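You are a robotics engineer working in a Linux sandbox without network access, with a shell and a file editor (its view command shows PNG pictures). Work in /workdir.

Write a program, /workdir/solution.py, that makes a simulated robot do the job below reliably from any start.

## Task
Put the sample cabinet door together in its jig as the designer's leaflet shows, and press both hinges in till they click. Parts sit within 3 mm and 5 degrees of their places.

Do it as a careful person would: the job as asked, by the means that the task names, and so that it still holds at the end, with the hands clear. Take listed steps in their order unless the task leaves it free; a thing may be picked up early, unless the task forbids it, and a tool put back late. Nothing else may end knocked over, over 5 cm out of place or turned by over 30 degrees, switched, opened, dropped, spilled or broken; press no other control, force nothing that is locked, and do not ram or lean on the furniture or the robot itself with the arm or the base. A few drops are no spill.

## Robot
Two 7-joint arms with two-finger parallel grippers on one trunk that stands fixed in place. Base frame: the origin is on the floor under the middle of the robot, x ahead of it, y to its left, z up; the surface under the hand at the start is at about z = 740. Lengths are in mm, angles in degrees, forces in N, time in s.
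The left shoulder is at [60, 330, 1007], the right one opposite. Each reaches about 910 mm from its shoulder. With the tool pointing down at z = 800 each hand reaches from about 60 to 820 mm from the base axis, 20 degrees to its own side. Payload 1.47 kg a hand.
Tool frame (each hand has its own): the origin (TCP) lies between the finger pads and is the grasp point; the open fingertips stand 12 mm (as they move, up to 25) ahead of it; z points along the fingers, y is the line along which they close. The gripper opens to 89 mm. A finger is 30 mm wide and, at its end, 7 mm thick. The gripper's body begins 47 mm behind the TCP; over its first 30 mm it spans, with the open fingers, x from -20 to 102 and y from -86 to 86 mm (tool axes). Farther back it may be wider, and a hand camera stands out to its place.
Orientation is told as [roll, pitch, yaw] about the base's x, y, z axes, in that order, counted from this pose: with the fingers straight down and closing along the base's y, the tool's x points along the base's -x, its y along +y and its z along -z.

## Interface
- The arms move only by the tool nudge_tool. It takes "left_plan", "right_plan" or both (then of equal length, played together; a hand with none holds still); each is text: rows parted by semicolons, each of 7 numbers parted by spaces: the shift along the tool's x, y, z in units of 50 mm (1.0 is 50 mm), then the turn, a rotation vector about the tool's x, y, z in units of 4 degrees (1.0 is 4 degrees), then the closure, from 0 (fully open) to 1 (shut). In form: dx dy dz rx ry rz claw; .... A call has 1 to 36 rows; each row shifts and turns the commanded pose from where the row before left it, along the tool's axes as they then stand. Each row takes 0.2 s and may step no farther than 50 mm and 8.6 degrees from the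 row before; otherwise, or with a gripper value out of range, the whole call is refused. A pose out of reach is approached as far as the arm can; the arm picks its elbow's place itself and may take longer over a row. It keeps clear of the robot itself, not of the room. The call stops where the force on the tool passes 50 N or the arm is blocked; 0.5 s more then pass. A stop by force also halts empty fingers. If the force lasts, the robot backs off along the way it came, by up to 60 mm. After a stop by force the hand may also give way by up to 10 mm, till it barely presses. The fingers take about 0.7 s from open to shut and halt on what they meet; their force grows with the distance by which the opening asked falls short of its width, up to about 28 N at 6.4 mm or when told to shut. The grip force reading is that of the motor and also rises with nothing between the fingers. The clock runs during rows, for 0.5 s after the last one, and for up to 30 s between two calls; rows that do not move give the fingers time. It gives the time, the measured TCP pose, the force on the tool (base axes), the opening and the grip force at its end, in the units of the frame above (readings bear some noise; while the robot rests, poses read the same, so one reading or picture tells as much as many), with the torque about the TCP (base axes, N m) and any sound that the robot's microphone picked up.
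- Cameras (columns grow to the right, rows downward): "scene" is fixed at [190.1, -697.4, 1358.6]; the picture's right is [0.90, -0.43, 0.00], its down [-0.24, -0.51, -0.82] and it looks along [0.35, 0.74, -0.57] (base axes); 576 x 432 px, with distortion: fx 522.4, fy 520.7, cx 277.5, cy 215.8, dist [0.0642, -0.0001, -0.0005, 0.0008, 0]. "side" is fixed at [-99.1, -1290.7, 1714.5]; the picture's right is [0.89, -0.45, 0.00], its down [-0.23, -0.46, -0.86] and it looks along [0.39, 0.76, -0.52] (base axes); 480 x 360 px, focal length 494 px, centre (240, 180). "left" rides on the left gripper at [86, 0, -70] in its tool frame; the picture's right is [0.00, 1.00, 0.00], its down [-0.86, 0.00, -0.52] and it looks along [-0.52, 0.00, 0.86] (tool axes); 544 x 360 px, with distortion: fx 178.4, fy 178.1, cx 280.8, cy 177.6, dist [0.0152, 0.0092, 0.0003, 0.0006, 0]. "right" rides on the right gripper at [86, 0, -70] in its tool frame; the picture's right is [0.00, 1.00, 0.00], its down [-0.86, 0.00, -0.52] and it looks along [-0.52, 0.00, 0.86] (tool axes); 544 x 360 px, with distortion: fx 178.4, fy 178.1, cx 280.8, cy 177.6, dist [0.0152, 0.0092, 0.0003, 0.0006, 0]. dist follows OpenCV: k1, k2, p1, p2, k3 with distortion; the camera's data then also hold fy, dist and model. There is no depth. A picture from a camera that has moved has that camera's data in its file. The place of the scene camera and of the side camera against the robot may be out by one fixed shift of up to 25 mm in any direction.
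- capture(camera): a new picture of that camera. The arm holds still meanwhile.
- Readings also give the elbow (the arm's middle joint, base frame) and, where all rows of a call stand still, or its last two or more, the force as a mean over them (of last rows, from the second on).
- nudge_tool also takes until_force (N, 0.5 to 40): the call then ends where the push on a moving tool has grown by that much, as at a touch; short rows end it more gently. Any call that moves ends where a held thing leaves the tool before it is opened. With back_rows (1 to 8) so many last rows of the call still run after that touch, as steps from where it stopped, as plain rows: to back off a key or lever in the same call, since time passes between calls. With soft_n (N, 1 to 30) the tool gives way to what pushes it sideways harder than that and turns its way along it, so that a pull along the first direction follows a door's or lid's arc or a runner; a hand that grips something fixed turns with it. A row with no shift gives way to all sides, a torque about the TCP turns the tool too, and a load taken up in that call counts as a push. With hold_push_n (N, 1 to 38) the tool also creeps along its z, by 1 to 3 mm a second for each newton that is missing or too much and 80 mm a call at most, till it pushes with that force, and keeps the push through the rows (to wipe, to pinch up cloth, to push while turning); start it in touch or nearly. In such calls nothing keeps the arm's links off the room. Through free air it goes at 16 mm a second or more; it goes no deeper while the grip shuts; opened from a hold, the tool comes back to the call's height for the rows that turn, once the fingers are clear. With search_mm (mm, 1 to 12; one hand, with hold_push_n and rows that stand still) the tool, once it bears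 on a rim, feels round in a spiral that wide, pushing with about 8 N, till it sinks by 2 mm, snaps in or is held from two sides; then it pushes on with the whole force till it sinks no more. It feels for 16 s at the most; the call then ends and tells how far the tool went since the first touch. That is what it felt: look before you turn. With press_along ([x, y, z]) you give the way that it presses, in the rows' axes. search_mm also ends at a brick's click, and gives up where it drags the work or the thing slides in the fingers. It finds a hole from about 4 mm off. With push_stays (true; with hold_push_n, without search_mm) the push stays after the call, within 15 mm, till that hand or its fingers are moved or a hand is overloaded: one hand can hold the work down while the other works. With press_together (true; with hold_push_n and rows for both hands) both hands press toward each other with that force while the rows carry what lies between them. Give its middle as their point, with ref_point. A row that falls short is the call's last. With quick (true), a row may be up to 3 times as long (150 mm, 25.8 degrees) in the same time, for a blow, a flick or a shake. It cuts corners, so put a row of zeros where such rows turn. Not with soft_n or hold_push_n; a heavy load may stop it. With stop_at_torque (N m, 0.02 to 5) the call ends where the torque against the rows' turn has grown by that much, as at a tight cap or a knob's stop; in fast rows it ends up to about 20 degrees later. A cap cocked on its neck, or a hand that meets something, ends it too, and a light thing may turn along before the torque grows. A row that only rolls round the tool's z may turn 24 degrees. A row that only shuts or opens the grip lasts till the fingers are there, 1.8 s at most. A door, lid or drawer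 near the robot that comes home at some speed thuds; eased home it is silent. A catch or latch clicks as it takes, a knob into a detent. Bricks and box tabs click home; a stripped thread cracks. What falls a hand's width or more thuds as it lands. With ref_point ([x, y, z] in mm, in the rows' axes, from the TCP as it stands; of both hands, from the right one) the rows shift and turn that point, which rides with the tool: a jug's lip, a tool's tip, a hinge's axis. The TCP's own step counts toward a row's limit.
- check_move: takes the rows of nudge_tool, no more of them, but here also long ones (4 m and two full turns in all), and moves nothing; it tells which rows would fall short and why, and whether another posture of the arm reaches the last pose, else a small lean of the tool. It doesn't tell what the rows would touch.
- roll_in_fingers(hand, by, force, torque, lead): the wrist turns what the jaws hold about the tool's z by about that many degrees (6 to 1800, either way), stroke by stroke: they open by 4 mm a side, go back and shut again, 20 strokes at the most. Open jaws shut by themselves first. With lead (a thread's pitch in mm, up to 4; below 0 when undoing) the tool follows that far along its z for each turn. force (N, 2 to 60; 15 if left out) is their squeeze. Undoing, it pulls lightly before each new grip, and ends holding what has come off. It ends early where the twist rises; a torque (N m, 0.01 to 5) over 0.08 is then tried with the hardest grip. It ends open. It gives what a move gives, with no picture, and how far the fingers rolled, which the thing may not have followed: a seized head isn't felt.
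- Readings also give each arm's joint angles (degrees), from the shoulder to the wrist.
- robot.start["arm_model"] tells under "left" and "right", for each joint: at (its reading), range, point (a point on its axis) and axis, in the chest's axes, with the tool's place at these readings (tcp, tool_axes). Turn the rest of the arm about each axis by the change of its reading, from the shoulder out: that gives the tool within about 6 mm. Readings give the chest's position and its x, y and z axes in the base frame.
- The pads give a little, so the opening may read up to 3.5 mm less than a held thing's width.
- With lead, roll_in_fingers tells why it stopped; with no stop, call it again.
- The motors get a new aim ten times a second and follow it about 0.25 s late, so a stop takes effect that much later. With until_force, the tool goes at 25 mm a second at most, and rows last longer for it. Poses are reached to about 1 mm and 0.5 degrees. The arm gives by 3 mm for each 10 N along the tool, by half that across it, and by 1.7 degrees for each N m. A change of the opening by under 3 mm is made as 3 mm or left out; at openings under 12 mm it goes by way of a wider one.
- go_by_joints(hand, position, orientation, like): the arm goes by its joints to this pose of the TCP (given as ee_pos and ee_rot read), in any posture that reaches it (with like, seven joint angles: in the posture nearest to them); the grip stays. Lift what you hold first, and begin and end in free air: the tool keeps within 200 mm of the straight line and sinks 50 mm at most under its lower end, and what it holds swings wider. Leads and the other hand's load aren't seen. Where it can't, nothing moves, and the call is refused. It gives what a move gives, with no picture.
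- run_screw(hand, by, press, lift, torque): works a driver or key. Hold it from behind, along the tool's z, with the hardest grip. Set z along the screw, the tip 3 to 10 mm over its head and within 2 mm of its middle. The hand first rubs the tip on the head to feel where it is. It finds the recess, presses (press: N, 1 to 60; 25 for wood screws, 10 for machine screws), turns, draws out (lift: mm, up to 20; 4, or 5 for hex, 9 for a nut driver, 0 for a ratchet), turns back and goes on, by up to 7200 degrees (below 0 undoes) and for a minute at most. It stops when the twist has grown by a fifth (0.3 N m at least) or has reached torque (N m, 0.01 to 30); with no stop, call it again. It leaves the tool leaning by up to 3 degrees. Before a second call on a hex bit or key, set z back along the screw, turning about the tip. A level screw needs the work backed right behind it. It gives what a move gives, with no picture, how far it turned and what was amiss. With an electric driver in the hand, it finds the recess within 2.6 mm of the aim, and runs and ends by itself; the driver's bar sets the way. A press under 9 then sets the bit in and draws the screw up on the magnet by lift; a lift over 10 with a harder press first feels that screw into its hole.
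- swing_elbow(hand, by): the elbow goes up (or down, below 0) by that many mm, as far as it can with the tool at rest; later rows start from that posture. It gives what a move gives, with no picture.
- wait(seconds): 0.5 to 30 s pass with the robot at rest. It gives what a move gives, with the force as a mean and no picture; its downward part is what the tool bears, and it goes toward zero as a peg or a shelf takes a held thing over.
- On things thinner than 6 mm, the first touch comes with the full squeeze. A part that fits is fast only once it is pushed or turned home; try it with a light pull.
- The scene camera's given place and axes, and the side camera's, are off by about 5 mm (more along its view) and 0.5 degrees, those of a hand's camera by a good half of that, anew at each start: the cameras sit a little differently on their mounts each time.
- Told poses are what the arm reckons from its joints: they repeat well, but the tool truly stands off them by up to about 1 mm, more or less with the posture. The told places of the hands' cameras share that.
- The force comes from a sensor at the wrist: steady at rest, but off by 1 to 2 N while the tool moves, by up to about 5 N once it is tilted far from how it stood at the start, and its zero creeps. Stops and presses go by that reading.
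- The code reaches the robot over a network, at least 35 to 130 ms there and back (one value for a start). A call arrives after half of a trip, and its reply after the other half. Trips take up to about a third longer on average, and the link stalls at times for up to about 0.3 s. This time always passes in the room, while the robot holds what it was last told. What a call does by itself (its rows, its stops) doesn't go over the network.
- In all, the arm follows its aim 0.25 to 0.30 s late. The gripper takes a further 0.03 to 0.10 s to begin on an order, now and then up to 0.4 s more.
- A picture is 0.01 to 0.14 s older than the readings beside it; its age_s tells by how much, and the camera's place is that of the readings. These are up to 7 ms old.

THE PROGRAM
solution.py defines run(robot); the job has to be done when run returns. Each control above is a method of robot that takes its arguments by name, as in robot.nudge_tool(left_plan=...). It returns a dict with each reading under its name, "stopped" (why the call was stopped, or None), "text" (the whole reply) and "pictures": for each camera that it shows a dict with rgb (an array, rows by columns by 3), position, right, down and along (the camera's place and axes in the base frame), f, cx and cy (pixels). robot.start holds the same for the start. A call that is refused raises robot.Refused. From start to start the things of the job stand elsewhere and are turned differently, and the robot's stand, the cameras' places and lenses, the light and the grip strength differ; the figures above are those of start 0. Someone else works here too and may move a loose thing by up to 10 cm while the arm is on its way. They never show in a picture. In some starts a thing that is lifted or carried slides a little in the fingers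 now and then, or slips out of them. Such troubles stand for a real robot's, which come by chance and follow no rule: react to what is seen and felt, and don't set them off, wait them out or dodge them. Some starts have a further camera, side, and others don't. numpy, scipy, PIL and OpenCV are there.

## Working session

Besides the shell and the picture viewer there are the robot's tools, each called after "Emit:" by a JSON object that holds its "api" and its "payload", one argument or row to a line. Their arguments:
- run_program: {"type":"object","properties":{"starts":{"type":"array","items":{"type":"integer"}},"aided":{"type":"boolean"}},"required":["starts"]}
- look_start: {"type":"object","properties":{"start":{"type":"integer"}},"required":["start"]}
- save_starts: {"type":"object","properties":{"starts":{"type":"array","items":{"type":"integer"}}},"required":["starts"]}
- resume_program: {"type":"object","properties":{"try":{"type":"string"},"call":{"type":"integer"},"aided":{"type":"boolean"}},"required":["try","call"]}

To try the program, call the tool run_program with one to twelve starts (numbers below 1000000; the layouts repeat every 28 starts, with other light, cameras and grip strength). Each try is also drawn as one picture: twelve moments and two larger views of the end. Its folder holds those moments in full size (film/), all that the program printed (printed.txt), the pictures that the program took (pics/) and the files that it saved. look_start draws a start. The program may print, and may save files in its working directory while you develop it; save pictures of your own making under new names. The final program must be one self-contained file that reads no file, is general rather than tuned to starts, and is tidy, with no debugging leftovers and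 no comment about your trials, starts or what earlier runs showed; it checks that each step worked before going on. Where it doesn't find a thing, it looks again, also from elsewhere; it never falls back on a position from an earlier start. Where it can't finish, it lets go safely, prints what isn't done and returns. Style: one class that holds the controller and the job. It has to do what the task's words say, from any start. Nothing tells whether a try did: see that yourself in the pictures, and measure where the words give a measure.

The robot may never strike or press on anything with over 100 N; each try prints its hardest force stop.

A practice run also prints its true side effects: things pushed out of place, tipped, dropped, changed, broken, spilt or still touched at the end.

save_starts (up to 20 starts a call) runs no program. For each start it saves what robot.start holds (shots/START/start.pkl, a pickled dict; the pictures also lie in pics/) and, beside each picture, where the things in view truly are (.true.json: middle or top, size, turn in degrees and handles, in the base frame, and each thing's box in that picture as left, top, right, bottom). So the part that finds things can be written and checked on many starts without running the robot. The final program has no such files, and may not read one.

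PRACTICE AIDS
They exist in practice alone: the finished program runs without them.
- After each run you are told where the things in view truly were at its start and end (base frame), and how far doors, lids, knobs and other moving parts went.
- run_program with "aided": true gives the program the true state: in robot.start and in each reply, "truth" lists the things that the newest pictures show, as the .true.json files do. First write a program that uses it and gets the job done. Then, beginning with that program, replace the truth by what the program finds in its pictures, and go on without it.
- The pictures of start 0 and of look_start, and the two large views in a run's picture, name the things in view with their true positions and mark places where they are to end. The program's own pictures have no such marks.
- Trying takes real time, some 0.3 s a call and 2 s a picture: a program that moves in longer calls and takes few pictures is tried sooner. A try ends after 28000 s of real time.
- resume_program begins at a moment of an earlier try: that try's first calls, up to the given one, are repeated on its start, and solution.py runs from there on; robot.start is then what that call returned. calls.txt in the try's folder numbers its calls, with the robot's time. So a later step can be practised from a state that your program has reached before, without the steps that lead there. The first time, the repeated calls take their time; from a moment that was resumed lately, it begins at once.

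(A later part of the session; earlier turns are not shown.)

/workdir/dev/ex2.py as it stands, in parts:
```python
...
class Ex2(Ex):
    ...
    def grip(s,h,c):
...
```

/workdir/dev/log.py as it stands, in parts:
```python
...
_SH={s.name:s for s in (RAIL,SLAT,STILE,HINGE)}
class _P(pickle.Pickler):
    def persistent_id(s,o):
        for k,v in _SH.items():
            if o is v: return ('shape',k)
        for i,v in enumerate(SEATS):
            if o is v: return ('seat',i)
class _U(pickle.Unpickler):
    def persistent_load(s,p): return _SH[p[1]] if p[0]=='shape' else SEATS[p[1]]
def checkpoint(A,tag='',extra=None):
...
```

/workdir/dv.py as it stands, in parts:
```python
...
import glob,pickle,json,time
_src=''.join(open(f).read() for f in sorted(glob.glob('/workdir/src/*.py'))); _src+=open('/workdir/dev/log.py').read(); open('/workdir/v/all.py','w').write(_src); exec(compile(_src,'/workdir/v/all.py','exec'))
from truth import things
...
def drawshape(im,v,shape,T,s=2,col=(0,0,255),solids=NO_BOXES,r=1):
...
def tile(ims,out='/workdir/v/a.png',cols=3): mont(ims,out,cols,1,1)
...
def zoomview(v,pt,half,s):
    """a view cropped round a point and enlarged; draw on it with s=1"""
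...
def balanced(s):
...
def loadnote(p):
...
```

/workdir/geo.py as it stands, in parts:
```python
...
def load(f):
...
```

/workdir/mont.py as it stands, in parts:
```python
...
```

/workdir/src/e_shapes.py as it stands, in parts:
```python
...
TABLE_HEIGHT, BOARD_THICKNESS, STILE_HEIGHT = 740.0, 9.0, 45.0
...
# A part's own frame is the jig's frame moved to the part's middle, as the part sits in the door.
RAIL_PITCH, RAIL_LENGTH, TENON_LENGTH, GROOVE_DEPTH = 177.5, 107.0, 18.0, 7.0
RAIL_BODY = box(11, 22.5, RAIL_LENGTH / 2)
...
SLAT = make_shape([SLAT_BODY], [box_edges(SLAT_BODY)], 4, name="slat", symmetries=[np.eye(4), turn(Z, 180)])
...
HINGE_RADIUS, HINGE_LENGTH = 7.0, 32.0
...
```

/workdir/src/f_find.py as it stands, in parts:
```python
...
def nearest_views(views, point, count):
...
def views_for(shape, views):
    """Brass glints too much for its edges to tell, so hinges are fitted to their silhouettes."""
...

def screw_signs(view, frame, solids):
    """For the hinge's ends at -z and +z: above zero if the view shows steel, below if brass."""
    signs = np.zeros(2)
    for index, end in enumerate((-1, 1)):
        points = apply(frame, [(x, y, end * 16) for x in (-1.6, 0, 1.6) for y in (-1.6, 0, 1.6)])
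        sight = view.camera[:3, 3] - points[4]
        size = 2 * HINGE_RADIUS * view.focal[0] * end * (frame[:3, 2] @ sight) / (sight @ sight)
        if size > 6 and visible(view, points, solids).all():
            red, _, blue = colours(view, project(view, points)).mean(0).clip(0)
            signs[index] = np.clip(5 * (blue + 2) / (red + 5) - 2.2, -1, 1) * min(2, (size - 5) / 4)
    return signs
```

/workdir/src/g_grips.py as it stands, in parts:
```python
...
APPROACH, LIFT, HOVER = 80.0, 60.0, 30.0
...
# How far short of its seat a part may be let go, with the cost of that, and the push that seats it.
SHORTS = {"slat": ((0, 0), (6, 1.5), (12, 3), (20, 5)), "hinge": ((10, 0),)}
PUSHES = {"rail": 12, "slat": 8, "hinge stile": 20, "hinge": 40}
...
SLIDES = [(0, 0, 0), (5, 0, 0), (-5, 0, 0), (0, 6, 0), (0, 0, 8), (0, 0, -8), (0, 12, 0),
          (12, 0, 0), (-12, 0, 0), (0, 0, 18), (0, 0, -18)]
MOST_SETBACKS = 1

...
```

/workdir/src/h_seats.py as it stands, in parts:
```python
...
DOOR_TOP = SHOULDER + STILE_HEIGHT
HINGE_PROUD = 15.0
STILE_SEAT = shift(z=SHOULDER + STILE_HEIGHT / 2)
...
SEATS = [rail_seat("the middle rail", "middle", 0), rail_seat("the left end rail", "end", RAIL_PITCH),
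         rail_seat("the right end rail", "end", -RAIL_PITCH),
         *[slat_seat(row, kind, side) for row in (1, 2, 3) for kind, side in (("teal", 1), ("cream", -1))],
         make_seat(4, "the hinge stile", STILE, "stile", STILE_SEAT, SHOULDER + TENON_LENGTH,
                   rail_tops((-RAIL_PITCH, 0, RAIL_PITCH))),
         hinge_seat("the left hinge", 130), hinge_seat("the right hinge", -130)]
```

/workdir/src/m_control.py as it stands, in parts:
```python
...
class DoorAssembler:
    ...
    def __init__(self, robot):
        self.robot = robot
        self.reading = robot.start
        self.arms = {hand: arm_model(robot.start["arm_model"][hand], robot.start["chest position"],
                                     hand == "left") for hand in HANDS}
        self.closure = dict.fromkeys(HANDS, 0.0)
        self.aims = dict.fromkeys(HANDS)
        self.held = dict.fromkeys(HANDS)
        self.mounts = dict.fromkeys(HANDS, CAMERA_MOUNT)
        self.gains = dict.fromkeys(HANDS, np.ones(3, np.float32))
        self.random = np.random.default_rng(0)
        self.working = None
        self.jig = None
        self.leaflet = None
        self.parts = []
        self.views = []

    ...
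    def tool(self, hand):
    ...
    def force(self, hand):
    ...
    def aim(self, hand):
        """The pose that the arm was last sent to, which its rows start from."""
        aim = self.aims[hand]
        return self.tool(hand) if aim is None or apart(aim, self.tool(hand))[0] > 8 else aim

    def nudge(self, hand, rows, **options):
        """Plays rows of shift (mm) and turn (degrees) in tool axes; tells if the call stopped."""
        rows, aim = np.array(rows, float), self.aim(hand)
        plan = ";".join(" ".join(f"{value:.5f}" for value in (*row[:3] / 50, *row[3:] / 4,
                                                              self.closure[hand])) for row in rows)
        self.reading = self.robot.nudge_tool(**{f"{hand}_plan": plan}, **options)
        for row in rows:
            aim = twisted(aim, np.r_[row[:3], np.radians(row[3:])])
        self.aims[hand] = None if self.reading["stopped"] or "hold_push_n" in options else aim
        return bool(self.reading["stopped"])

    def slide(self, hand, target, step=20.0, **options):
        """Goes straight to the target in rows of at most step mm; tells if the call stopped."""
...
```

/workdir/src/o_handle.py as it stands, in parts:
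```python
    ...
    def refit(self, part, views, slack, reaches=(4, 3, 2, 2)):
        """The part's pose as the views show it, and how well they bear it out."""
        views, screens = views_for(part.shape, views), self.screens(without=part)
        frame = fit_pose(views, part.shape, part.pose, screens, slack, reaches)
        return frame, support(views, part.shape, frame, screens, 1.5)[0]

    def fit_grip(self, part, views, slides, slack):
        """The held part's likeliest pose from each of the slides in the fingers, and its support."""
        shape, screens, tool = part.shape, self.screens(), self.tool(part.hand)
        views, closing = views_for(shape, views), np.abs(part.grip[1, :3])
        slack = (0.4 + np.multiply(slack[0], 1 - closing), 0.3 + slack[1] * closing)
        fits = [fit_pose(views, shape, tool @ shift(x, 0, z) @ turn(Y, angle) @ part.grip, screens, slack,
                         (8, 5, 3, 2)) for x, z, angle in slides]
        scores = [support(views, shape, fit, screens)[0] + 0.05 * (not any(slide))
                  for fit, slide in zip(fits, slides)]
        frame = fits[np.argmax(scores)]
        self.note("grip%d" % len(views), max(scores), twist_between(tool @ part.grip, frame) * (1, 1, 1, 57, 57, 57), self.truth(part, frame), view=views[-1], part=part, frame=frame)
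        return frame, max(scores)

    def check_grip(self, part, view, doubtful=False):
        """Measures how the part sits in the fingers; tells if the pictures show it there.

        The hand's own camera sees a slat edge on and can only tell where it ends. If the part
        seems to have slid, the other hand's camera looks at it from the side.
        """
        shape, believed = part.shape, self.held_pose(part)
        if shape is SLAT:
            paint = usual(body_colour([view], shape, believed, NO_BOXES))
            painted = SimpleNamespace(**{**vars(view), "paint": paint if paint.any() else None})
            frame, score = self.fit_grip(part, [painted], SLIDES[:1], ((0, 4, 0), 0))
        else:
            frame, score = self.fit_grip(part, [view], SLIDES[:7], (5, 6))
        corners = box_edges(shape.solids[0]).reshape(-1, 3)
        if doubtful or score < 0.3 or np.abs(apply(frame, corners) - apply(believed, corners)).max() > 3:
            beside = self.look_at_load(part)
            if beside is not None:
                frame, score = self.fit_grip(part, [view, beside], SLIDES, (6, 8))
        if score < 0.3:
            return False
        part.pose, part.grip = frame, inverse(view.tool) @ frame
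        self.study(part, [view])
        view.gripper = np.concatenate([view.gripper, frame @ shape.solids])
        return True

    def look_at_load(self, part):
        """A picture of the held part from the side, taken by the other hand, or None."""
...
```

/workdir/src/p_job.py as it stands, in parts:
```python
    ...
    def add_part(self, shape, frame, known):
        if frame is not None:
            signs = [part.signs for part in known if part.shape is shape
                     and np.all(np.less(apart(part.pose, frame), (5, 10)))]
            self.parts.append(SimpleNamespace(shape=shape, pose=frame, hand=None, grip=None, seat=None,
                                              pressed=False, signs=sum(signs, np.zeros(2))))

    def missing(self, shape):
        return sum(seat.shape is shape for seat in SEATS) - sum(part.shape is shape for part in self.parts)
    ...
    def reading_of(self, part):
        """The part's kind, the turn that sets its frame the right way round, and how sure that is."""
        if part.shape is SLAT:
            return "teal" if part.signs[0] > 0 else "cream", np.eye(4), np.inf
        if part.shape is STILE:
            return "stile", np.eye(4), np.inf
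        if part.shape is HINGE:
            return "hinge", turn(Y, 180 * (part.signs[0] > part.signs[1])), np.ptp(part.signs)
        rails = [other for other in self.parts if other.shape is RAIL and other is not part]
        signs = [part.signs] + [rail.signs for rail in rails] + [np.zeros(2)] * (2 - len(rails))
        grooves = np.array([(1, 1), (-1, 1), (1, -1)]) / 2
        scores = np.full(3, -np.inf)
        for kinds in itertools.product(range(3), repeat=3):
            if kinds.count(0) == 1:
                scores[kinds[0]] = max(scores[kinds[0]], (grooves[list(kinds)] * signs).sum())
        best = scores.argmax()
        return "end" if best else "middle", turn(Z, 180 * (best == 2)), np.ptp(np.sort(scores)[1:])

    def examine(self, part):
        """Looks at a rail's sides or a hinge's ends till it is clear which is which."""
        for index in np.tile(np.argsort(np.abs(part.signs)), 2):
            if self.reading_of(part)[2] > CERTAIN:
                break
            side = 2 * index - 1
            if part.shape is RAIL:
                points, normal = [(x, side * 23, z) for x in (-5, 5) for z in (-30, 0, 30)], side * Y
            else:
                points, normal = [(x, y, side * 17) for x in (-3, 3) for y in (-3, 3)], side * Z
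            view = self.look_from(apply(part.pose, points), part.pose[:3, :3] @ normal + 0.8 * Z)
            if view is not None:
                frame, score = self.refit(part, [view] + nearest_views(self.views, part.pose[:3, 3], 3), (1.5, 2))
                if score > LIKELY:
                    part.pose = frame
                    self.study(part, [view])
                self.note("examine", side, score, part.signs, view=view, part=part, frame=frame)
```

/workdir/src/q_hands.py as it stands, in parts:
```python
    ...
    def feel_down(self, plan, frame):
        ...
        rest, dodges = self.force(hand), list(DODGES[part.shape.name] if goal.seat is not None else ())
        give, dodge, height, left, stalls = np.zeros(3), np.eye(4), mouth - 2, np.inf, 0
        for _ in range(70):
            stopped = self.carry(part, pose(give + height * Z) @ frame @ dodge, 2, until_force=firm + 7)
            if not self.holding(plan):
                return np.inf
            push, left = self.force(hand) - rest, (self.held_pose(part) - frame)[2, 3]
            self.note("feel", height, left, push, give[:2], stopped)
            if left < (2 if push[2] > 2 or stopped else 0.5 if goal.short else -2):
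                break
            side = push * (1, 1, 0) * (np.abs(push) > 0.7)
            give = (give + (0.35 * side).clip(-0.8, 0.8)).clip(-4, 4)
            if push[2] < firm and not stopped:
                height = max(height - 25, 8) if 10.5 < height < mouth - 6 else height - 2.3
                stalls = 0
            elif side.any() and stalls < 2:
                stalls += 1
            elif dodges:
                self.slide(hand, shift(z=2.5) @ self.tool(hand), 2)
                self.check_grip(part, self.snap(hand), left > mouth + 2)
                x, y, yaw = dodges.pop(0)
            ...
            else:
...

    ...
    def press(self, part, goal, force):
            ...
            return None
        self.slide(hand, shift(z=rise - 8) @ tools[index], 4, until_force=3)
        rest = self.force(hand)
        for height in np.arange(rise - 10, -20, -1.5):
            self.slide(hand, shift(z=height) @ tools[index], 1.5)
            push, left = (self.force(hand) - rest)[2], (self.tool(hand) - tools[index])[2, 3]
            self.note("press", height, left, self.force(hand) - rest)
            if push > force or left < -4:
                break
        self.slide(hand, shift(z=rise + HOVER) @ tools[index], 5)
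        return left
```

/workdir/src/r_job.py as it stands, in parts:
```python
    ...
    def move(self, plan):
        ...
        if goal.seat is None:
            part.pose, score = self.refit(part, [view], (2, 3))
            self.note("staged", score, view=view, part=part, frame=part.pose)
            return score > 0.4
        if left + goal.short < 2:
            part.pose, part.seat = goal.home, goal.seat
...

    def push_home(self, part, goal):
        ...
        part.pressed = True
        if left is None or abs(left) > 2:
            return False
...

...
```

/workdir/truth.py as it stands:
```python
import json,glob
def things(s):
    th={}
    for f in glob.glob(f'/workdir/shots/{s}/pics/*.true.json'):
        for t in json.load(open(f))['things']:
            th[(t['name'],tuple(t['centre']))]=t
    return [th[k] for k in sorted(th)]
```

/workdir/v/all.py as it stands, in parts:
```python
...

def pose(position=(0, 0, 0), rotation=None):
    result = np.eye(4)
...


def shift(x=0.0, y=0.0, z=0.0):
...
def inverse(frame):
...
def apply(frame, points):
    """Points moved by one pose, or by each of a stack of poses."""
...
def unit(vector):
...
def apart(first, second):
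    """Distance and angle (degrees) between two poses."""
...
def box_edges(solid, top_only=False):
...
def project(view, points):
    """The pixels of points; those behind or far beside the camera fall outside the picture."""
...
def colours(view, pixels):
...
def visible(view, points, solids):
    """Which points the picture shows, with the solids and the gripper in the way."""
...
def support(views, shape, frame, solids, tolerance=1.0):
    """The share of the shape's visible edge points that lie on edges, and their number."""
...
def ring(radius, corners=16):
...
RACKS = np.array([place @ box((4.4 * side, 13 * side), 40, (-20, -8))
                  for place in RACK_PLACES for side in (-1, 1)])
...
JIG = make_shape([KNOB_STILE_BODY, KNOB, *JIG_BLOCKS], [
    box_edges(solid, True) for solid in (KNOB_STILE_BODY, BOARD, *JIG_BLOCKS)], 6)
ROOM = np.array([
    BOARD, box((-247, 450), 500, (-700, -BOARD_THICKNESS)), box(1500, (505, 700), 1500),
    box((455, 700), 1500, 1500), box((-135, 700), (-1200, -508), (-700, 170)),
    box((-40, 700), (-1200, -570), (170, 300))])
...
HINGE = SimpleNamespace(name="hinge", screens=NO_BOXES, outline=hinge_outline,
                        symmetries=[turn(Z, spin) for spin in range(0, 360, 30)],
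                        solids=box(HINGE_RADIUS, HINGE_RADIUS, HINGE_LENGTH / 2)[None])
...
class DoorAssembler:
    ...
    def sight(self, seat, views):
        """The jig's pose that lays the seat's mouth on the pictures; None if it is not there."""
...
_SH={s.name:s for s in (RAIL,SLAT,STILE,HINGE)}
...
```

```bash
cd /workdir && cat > t2.py <<'E'
exec(open('dv.py').read())
rows=[]; ims=[]
disc=np.array([(x,y) for x in np.arange(-4,4.1,1) for y in np.arange(-4,4.1,1) if np.hypot(x,y)<3.7])
for s in range(28):
    V,J,C=balanced(s); L,P=pickle.load(open(f'v/parts{s}.pkl','rb'))
    so=np.concatenate([J@np.concatenate([JIG.solids,RACKS,ROOM[:2]])]+[r@_SH[n].solids for n,r,_ in P if n!='hinge'])
    for n,r,_ in P:
        if n!='hinge': continue
        t=min([t for t in things(s) if 'barrel' in t['name']],key=lambda t:np.linalg.norm(r[:3,3]-t['centre']))
        if np.linalg.norm(r[:3,3]-t['centre'])>5: continue
        a=np.radians(t['yaw']); d=np.array([np.cos(a),np.sin(a),0]); c=r[:3,2]@d
        rows_=[]
        for v in V:
            for e in (-1,1):
                p=apply(r,np.c_[disc,np.full(len(disc),16*e)]); sight=v.camera[:3,3]-p.mean(0)
                size=14*178*e*(r[:3,2]@sight)/(sight@sight)
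                if size>2 and visible(v,p,so).all():
                    col=colours(v,project(v,p)).clip(0); g=col[:,2]-.3*col[:,0]
                    rows.append((s,np.sign(c*e),abs(c),size,g.max(),np.percentile(g,70),np.median(g),col[:,2].max()))
        print(s,t['tilt'],'%.2f %.2f'%(c,r[2,2]),(r[:3,3]-t['centre']).round(1),end=' | ')
R=np.array(rows); pickle.dump(R,open('v/screw.pkl','wb')); print()
for lo,hi in ((2,4),(4,5.5),(5.5,7),(7,20)):
    for e in (-1,1):
        m=(R[:,1]==e)&(R[:,3]>lo)&(R[:,3]<=hi); print(lo,e,m.sum(),*[np.percentile(R[m,k],[0,5,25,50,75,95,100]).round().astype(int) for k in (4,5,6)])
E
python3 t2.py
```

```text
0 90 -0.89 0.01 [-0.5 -0.7  0.1] | 0 90 0.96 0.02 [-0.4  0.   1.5] | 1 90 -0.03 -0.05 [-0.6  0.1  1.2] | 2 90 0.88 0.11 [-0.4 -0.5 -0.4] | 3 90 0.10 0.17 [ 0.8 -1.4  0.2] | 3 90 0.07 0.08 [ 0.1 -2.2 -0.6] | 4 90 -0.95 -0.04 [ 0.1 -0.7 -0.2] | 4 90 1.00 0.02 [-0.3 -0.9 -1.3] | 5 90 0.04 0.09 [-0.6 -0.5 -0.6] | 5 90 0.01 0.14 [-0.8 -0.4 -0.2] | 6 90 0.00 0.10 [0.3 0.4 0.9] | 6 90 0.02 -0.03 [ 0.  -1.1 -1.5] | 7 90 0.99 0.01 [-0.3 -0.2  0.1] | 7 90 0.98 0.05 [-0.1 -0.8 -0.7] | 8 90 -0.88 -0.07 [-0.1  0.2  0.9] | 8 90 -0.48 0.09 [-0.5  0.3  0.9] | 9 90 -0.01 0.14 [ 0.6 -0.2  0.8] | 9 90 -0.03 -0.03 [ 0.2 -0.3  0.2] | 10 72 0.92 -0.35 [ 0.6 -0.1 -0.6] | 10 90 0.01 0.00 [-0.5 -0.3 -0.1] | 11 90 0.95 0.07 [0.  0.1 0.4] | 11 90 -1.00 0.06 [ 0.3 -0.1  0.7] | 12 90 0.05 0.11 [ 1.  -0.2  0.4] | 12 90 0.19 -0.25 [ 0.4 -0.7 -0.1] | 13 90 0.02 0.10 [0.3 0.1 0.8] | 13 61 -0.70 0.55 [-1.1 -0.3 -0.3] | 14 90 -0.00 0.06 [-0.1 -0.8  0.3] | 14 90 0.02 0.23 [ 0.3 -1.5 -0.1] | 15 90 -0.01 0.06 [-0.6 -0.3  0.5] | 15 90 0.00 0.07 [-0.4 -0.2  0.7] | 16 90 0.96 0.12 [-0.5 -0.3  1. ] | 16 90 -0.93 -0.03 [-0.5 -0.1 -0.2] | 17 90 -0.03 0.14 [-0.1 -1.6  1.1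] | 18 90 -0.00 0.15 [ 0.  -0.7  1.3] | 18 90 0.03 0.12 [-0.4  0.2  1.4] | 19 90 0.98 0.19 [ 0.9 -0.5 -0.7] | 19 90 -0.78 -0.04 [-0.3 -0.7 -0.2] | 20 90 -0.00 -0.08 [-0.6 -0.3  0.8] | 20 90 0.01 0.09 [-0.2 -0.6  0.4] | 21 90 0.02 0.12 [-0.1 -0.7  1.3] | 21 90 0.01 0.10 [ 0.6 -0.4  1. ] | 22 90 -0.93 -0.04 [-1.  -0.9  0.6] | 22 90 -0.04 0.09 [-0.3 -0.1  1.9] | 23 90 -0.02 0.04 [ 0.9  0.5 -0.1] | 23 71 0.91 -0.40 [-0.7 -0.2  0.3] | 24 90 -0.91 -0.04 [0.3 0.1 0.2] | 24 90 -0.93 -0.05 [ 0.2 -0.  -0.4] | 25 90 -0.07 -0.12 [-0.5 -0.7 -0.6] | 25 90 -0.02 0.08 [-0.2  0.2  0.9] | 26 90 0.02 0.03 [-0.1  0.  -0.2] | 26 90 0.01 -0.04 [-0.4 -1.2  0.5] | 27 72 0.69 -0.34 [ 0.4 -0.8  1.2] | 27 90 -0.01 0.03 [0.8 1.5 1.1] | 
2 -1 69 [-14  -7  12  26  41  91 104] [-19 -11   2  11  21  39  64] [-23 -13  -3   7  15  31  48]
2 1 80 [-10  -7   0  10  37  69  83] [-14 -11  -8  -6  10  34  41] [-16 -14 -10  -8   3  20  36]
4 -1 27 [-6 -3 13 32 52 84 90] [-12 -10   1  13  24  34  39] [-15 -12  -4   5  12  24  29]
4 1 45 [-9 -8 -5  0 36 86 97] [-16 -13  -9  -7   4  34  42] [-19 -16 -11  -8  -2  13  27]
5.5 -1 6 [22 22 24 25 28 32 34] [-9 -4  9 13 18 25 27] [-14 -10   2   8  13  21  23]
5.5 1 3 [-11 -11 -10 -10  -8  -7  -6] [-13 -13 -13 -12 -10  -8  -8] [-16 -16 -15 -15 -12  -9  -8]
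7 -1 2 [ 80  82  90 100 109 117 119] [61 62 67 73 80 85 86] [53 54 57 61 64 67 68]Traceback (most recent call last):
  File "/workdir/t2.py", line 24, in <module>
    m=(R[:,1]==e)&(R[:,3]>lo)&(R[:,3]<=hi); print(lo,e,m.sum(),*[np.percentile(R[m,k],[0,5,25,50,75,95,100]).round().astype(int) for k in (4,5,6)])
                                                                 ~~~~~~~~~~~~~^^^^^^^^^^^^^^^^^^^^^^^^^^^^^^
    return _quantile_unchecked(
        a, q, axis, out, overwrite_input, method, keepdims, weights)
    return _ureduce(a,
                    func=_quantile_ureduce_func,
    ...<5 lines>...
                    overwrite_input=overwrite_input,
                    method=method)
    r = func(a, **kwargs)
    result = _quantile(arr,
                       quantiles=q,
    ...<2 lines>...
                       out=out,
                       weights=wgt)
    slices_having_nans = np.isnan(arr[-1, ...])
                                  ~~~^^^^^^^^^
IndexError: index -1 is out of bounds for axis 0 with size 0
```

```bash
cd /workdir && cat > t2.py <<'E'
exec(open('dv.py').read())
ims=[]
J=[(f,json.load(open(f))) for f in sorted(glob.glob('runs/019_start0/pics/*t.json'))]
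disc=np.array([(x,y) for x in np.arange(-4,4.1,1) for y in np.arange(-4,4.1,1) if np.hypot(x,y)<3.7])
rim=ring(5.3)[:,0,:2]
for n in sorted(glob.glob('runs/019_start0/n*.pkl')):
    k=int(n.split('/n')[-1][:3])
    if k<323: continue
    v,sh,f,scr=loadnote(n)
    if sh is not HINGE: continue
    if 'grip' in n:
        c=min(J,key=lambda j:np.linalg.norm(j[1]['position']-v.camera[:3,3]))[0]; v.image=cv2.imread(c.replace('json','png'))[...,::-1].astype(np.float32)
        w,im=zoomview(v,f[:3,3],150,4); im=np.clip(255*(im/255.)**.7,0,255).astype(np.uint8); drawshape(im,w,HINGE,f,1,r=0)
        cv2.putText(im,n.split('/')[-1][1:-4],(2,12),0,.4,(0,255,255)); ims.append(im)
    if k in (417,419,422,426): f=loadnote('runs/019_start0/n430_pick.pkl')[2]
    for e in (-1,1):
        p=apply(f,np.c_[np.r_[disc,rim],np.full(len(disc)+16,16*e)]); sight=v.camera[:3,3]-p.mean(0); size=14*178*e*(f[:3,2]@sight)/(sight@sight)
        if size>3:
            col=colours(v,project(v,p)).clip(0); g=col[:,2]-.3*col[:,0]; print(k,e,'%.1f max %.0f rim %.0f'%(size,g[:-16].max(),np.median(g[-16:])),end=' | ')
tile(ims,cols=4)
E
python3 t2.py
```

```text
328 -1 11.8 max 58 rim -6 | 331 -1 5.4 max 62 rim 28 | 333 -1 8.0 max 89 rim 13 | 340 -1 12.8 max 143 rim 69 | 342 -1 12.5 max 143 rim 55 | 389 -1 12.8 max 36 rim -6 | 391 -1 11.8 max 11 rim -6 | 395 -1 5.7 max 107 rim -7 | 397 -1 8.4 max 74 rim -8 | 406 -1 12.4 max 13 rim -4 | 408 -1 12.3 max 6 rim -2 | 413 -1 8.3 max 33 rim -6 | 417 1 8.9 max -1 rim -7 | 419 -1 12.2 max 51 rim -7 | 422 1 10.2 max -1 rim -8 | 426 -1 11.1 max 51 rim -9 | 430 1 5.5 max 0 rim -12 | 432 1 7.9 max -2 rim -4 | 440 1 13.6 max 37 rim 8 | 442 1 17.7 max 1 rim -9 | 448 1 5.1 max 83 rim 3 | 
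```

View /workdir/v/a.png

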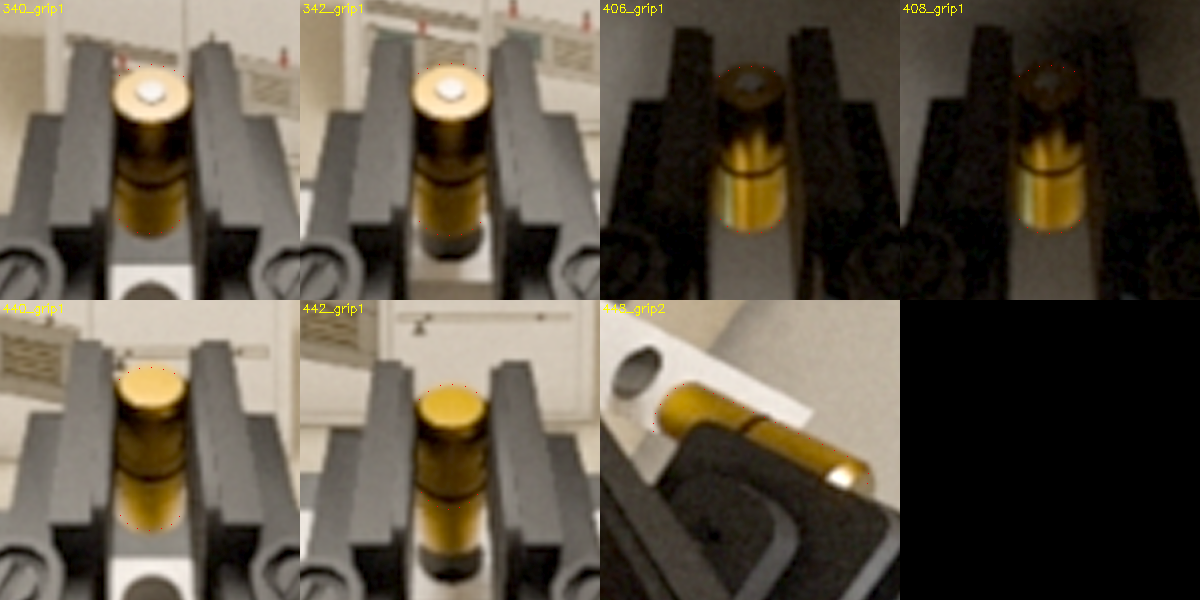

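```bash
cd /workdir && python3 - <<'E'
def sub(f,a,b,n=1):
    s=open(f).read(); assert a in s,(f,a); open(f,'w').write(s.replace(a,b,n))
def between(f,a,b,new):
    s=open(f).read(); i=s.index(a); j=s.index(b,i) if b else len(s); open(f,'w').write(s[:i]+new+s[j:])
open('ed.py','w').write('''def sub(f,a,b,n=1):
    s=open(f).read(); assert a in s,(f,a); open(f,'w').write(s.replace(a,b,n))
def between(f,a,b,new):
    s=open(f).read(); i=s.index(a); j=s.index(b,i) if b else len(s); open(f,'w').write(s[:i]+new+s[j:])
''')
sub('src/m_control.py','''        aim = self.aims[hand]
        return self.tool(hand) if aim is None or apart(aim, self.tool(hand))[0] > 8 else aim
''','''        aim, give = self.aims[hand], 8 + 1.5 * np.linalg.norm(self.force(hand))
        return self.tool(hand) if aim is None or apart(aim, self.tool(hand))[0] > give else aim
''')
sub('src/m_control.py','''        self.aims[hand] = None if self.reading["stopped"] or "hold_push_n" in options else aim
''','''        self.aims[hand] = None if self.reading["stopped"] else aim
        self.clicked |= any(sound in self.reading["text"] for sound in ("snap", "click"))
''')
sub('src/m_control.py','''        self.working = None
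''','''        self.working = None
        self.clicked = False
''')
sub('src/h_seats.py','HINGE_PROUD = 15.0','HINGE_PROUD = 17.0')
sub('src/e_shapes.py','177.5, 107.0, 18.0, 7.0','177.5, 107.0, 18.0, 8.0')
between('src/f_find.py','def screw_signs',None,'''def screw_signs(view, frame, solids):
    """For the hinge's ends at -z and +z: above zero if the view shows a screw, below if none.

    The steel screw is bluer than the brass round it, in light as in shade.
    """
    rim, signs = ring(5.3)[:, 0], np.zeros(2)
    spots = np.array([(x, y, 0) for x, y in itertools.product(range(-3, 4), repeat=2) if x * x + y * y < 11])
    for index, end in enumerate((-1, 1)):
        points = apply(frame, np.r_[rim, spots] + end * HINGE_LENGTH / 2 * Z)
        sight = view.camera[:3, 3] - points.mean(0)
        size = 2 * HINGE_RADIUS * view.focal[0] * end * (frame[:3, 2] @ sight) / (sight @ sight)
        if size > 7 and visible(view, points[len(rim):], solids).all():
            red, _, blue = colours(view, project(view, points)).clip(0).T
            steel = blue / (red + 12)
            contrast = np.percentile(steel[len(rim):], 90) - np.percentile(steel[:len(rim)], 65)
            signs[index] = np.clip(contrast / 0.08 - 1.5, -1, 1) * min(1, (size - 6) / 4)
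    return signs


def lying_flat(frame, jig):
    """A hinge's pose, laid exactly flat if it is low enough to lie on the board or the table."""
    height = apply(inverse(jig), frame[:3, 3])[2] - HINGE_RADIUS
    floor = 0 if height > -BOARD_THICKNESS / 2 else -BOARD_THICKNESS
    if height - floor > 2.5 or abs(frame[2, 2]) > 0.4:
        return frame
    axis = unit(frame[:3, 2] * (1, 1, 0))
    across = unit(np.cross(frame[:3, 1], axis))
    return pose(frame[:3, 3] + (floor - height) * Z, np.c_[across, np.cross(axis, across), axis])
''')
between('src/o_handle.py','''        corners = box_edges(shape.solids[0])''','''        if score < 0.3:
            return False''','''        corners = box_edges(shape.solids[0]).reshape(-1, 3)

        def moved():
            return np.linalg.norm(apply(frame, corners) - apply(believed, corners), axis=1).max()

        if doubtful or score < 0.3 or moved() > 3.5:
            beside = self.look_at_load(part)
            if beside is not None:
                frame, score = self.fit_grip(part, [view, beside], SLIDES, (6, 8))
            doubtful = moved() > 2
        if not doubtful and (shape is SLAT or shape is HINGE):
            frame = believed
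''')
sub('src/o_handle.py','''        views, closing = views_for(shape, views), np.abs(part.grip[1, :3])''','''        raw = views[-1]
        views, closing = views_for(shape, views), np.abs(part.grip[1, :3])''')
sub('src/o_handle.py','self.truth(part, frame), view=views[-1]','self.truth(part, frame), view=raw')
sub('src/q_hands.py','left > mouth + 2)','left > mouth + 2 or len(dodges) == 3)')
sub('src/q_hands.py','if left < (2 if push[2] > 2 or stopped else 0.5 if goal.short else -2):','if left < (3 if push[2] > 2.5 or stopped else 0.5 if goal.short else -3):')
between('src/q_hands.py','''        self.slide(hand, shift(z=rise - 8)''',None,'''        self.slide(hand, shift(z=rise - 8) @ tools[index], 4, until_force=3)
        rest, height, self.clicked = self.force(hand), rise - 8, False
        for _ in range(60):
            push, left = (self.force(hand) - rest)[2], (self.tool(hand) - tools[index])[2, 3]
            self.note("press", height, left, self.force(hand) - rest)
            if push > force or left < -4 or self.clicked:
                break
            height -= 3
            if self.slide(hand, shift(z=height) @ tools[index], 1.5):
                break
        self.slide(hand, shift(z=rise + HOVER) @ tools[index], 5)
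        return left
''')
sub('src/r_job.py','if left + goal.short < 2:','if left < 3 and not goal.short:')
sub('src/r_job.py','if left is None or abs(left) > 2:','if left is None or abs(left) > 2.5 or (part.shape is HINGE and not self.clicked):')
sub('src/r_job.py','''            part.pose, score = self.refit(part, [view], (2, 3))
''','''            part.views = [view]
            part.pose, score = self.refit(part, [view], (2, 3))
''')
sub('src/o_handle.py','''        return frame, support(views, part.shape, frame, screens, 1.5)[0]''','''        score = support(views, part.shape, frame, screens, 1.5)[0]
        return lying_flat(frame, self.jig) if part.shape is HINGE else frame, score''')
sub('src/p_job.py','''            self.parts.append(SimpleNamespace(shape=shape, pose=frame, hand=None, grip=None, seat=None,
                                              pressed=False, signs=sum(signs, np.zeros(2))))''','''            self.parts.append(SimpleNamespace(
                shape=shape, pose=lying_flat(frame, self.jig) if shape is HINGE else frame,
                views=nearest_views(self.views, frame[:3, 3], 3), signs=sum(signs[:1], np.zeros(2)),
                hand=None, grip=None, seat=None, pressed=False))''')
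sub('src/p_job.py','[view] + nearest_views(self.views, part.pose[:3, 3], 3), (1.5, 2))','part.views + [view], (1.5, 2))')
sub('src/p_job.py','''                    part.pose = frame
''','''                    part.pose, part.views = frame, part.views + [view]
''')
sub('src/p_job.py','''np.ptp(part.signs)
''','''0.6 * np.ptp(part.signs)
''')
sub('src/g_grips.py','"hinge": ((10, 0),)','"hinge": ((8, 0),)')
sub('src/g_grips.py','MOST_SETBACKS = 1','MOST_SETBACKS = 4')
# dev: store part views compactly
sub('dev/log.py','''        for k,v in _SH.items():
            if o is v: return ('shape',k)''','''        if isinstance(o,np.ndarray) and o.shape[1:]==(544,3): return ('img',cv2.imencode('.png',np.clip(o,0,255).round().astype(np.uint8))[1].tobytes()) if 0 else ('imf',_imfile(o))
        for k,v in _SH.items():
            if o is v: return ('shape',k)''')
sub('dev/log.py',"    def persistent_load(s,p): return _SH[p[1]] if p[0]=='shape' else SEATS[p[1]]","    def persistent_load(s,p): return np.load(p[1]).astype(np.float32) if p[0]=='imf' else _SH[p[1]] if p[0]=='shape' else SEATS[p[1]]")
sub('dev/log.py',"class _P(","""_IM={}
def _imfile(o):
    if id(o) not in _IM:
        f=_os.path.abspath('im%03d.npy'%len(_IM)); np.save(f,np.clip(o,0,255).round().astype(np.uint8)); _IM[id(o)]=(f,o)
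    return _IM[id(o)][0]
class _P(""")
E
cat > t2.py <<'E'
exec(open('dv.py').read())
J=[(f,json.load(open(f))) for f in sorted(glob.glob('runs/019_start0/pics/*t.json'))]
for n in sorted(glob.glob('runs/019_start0/n*.pkl')):
    k=int(n.split('/n')[-1][:3])
    if k<323: continue
    v,sh,f,scr=loadnote(n)
    if sh is not HINGE: continue
    if 'grip' in n:
        c=min(J,key=lambda j:np.linalg.norm(j[1]['position']-v.camera[:3,3]))[0]; v.image=cv2.imread(c.replace('json','png'))[...,::-1].astype(np.float32)
    if k in (417,419,422,426): f=loadnote('runs/019_start0/n430_pick.pkl')[2]
    print(k,screw_signs(v,f,scr).round(1),end=' | ')
E
python3 t2.py; ./build.sh dev/log.py
```

```text
328 [1. 0.] | 331 [0. 0.] | 333 [0.5 0. ] | 340 [1. 0.] | 342 [1. 0.] | 389 [1. 0.] | 391 [1. 0.] | 395 [0. 0.] | 397 [0.6 0. ] | 406 [1. 0.] | 408 [1. 0.] | 413 [0.6 0. ] | 417 [ 0.  -0.4] | 419 [1. 0.] | 422 [ 0. -1.] | 426 [1. 0.] | 430 [0. 0.] | 432 [ 0.  -0.5] | 440 [ 0.  -0.7] | 442 [ 0.  -0.6] | 448 [0. 0.] | 2036 solution.py
```

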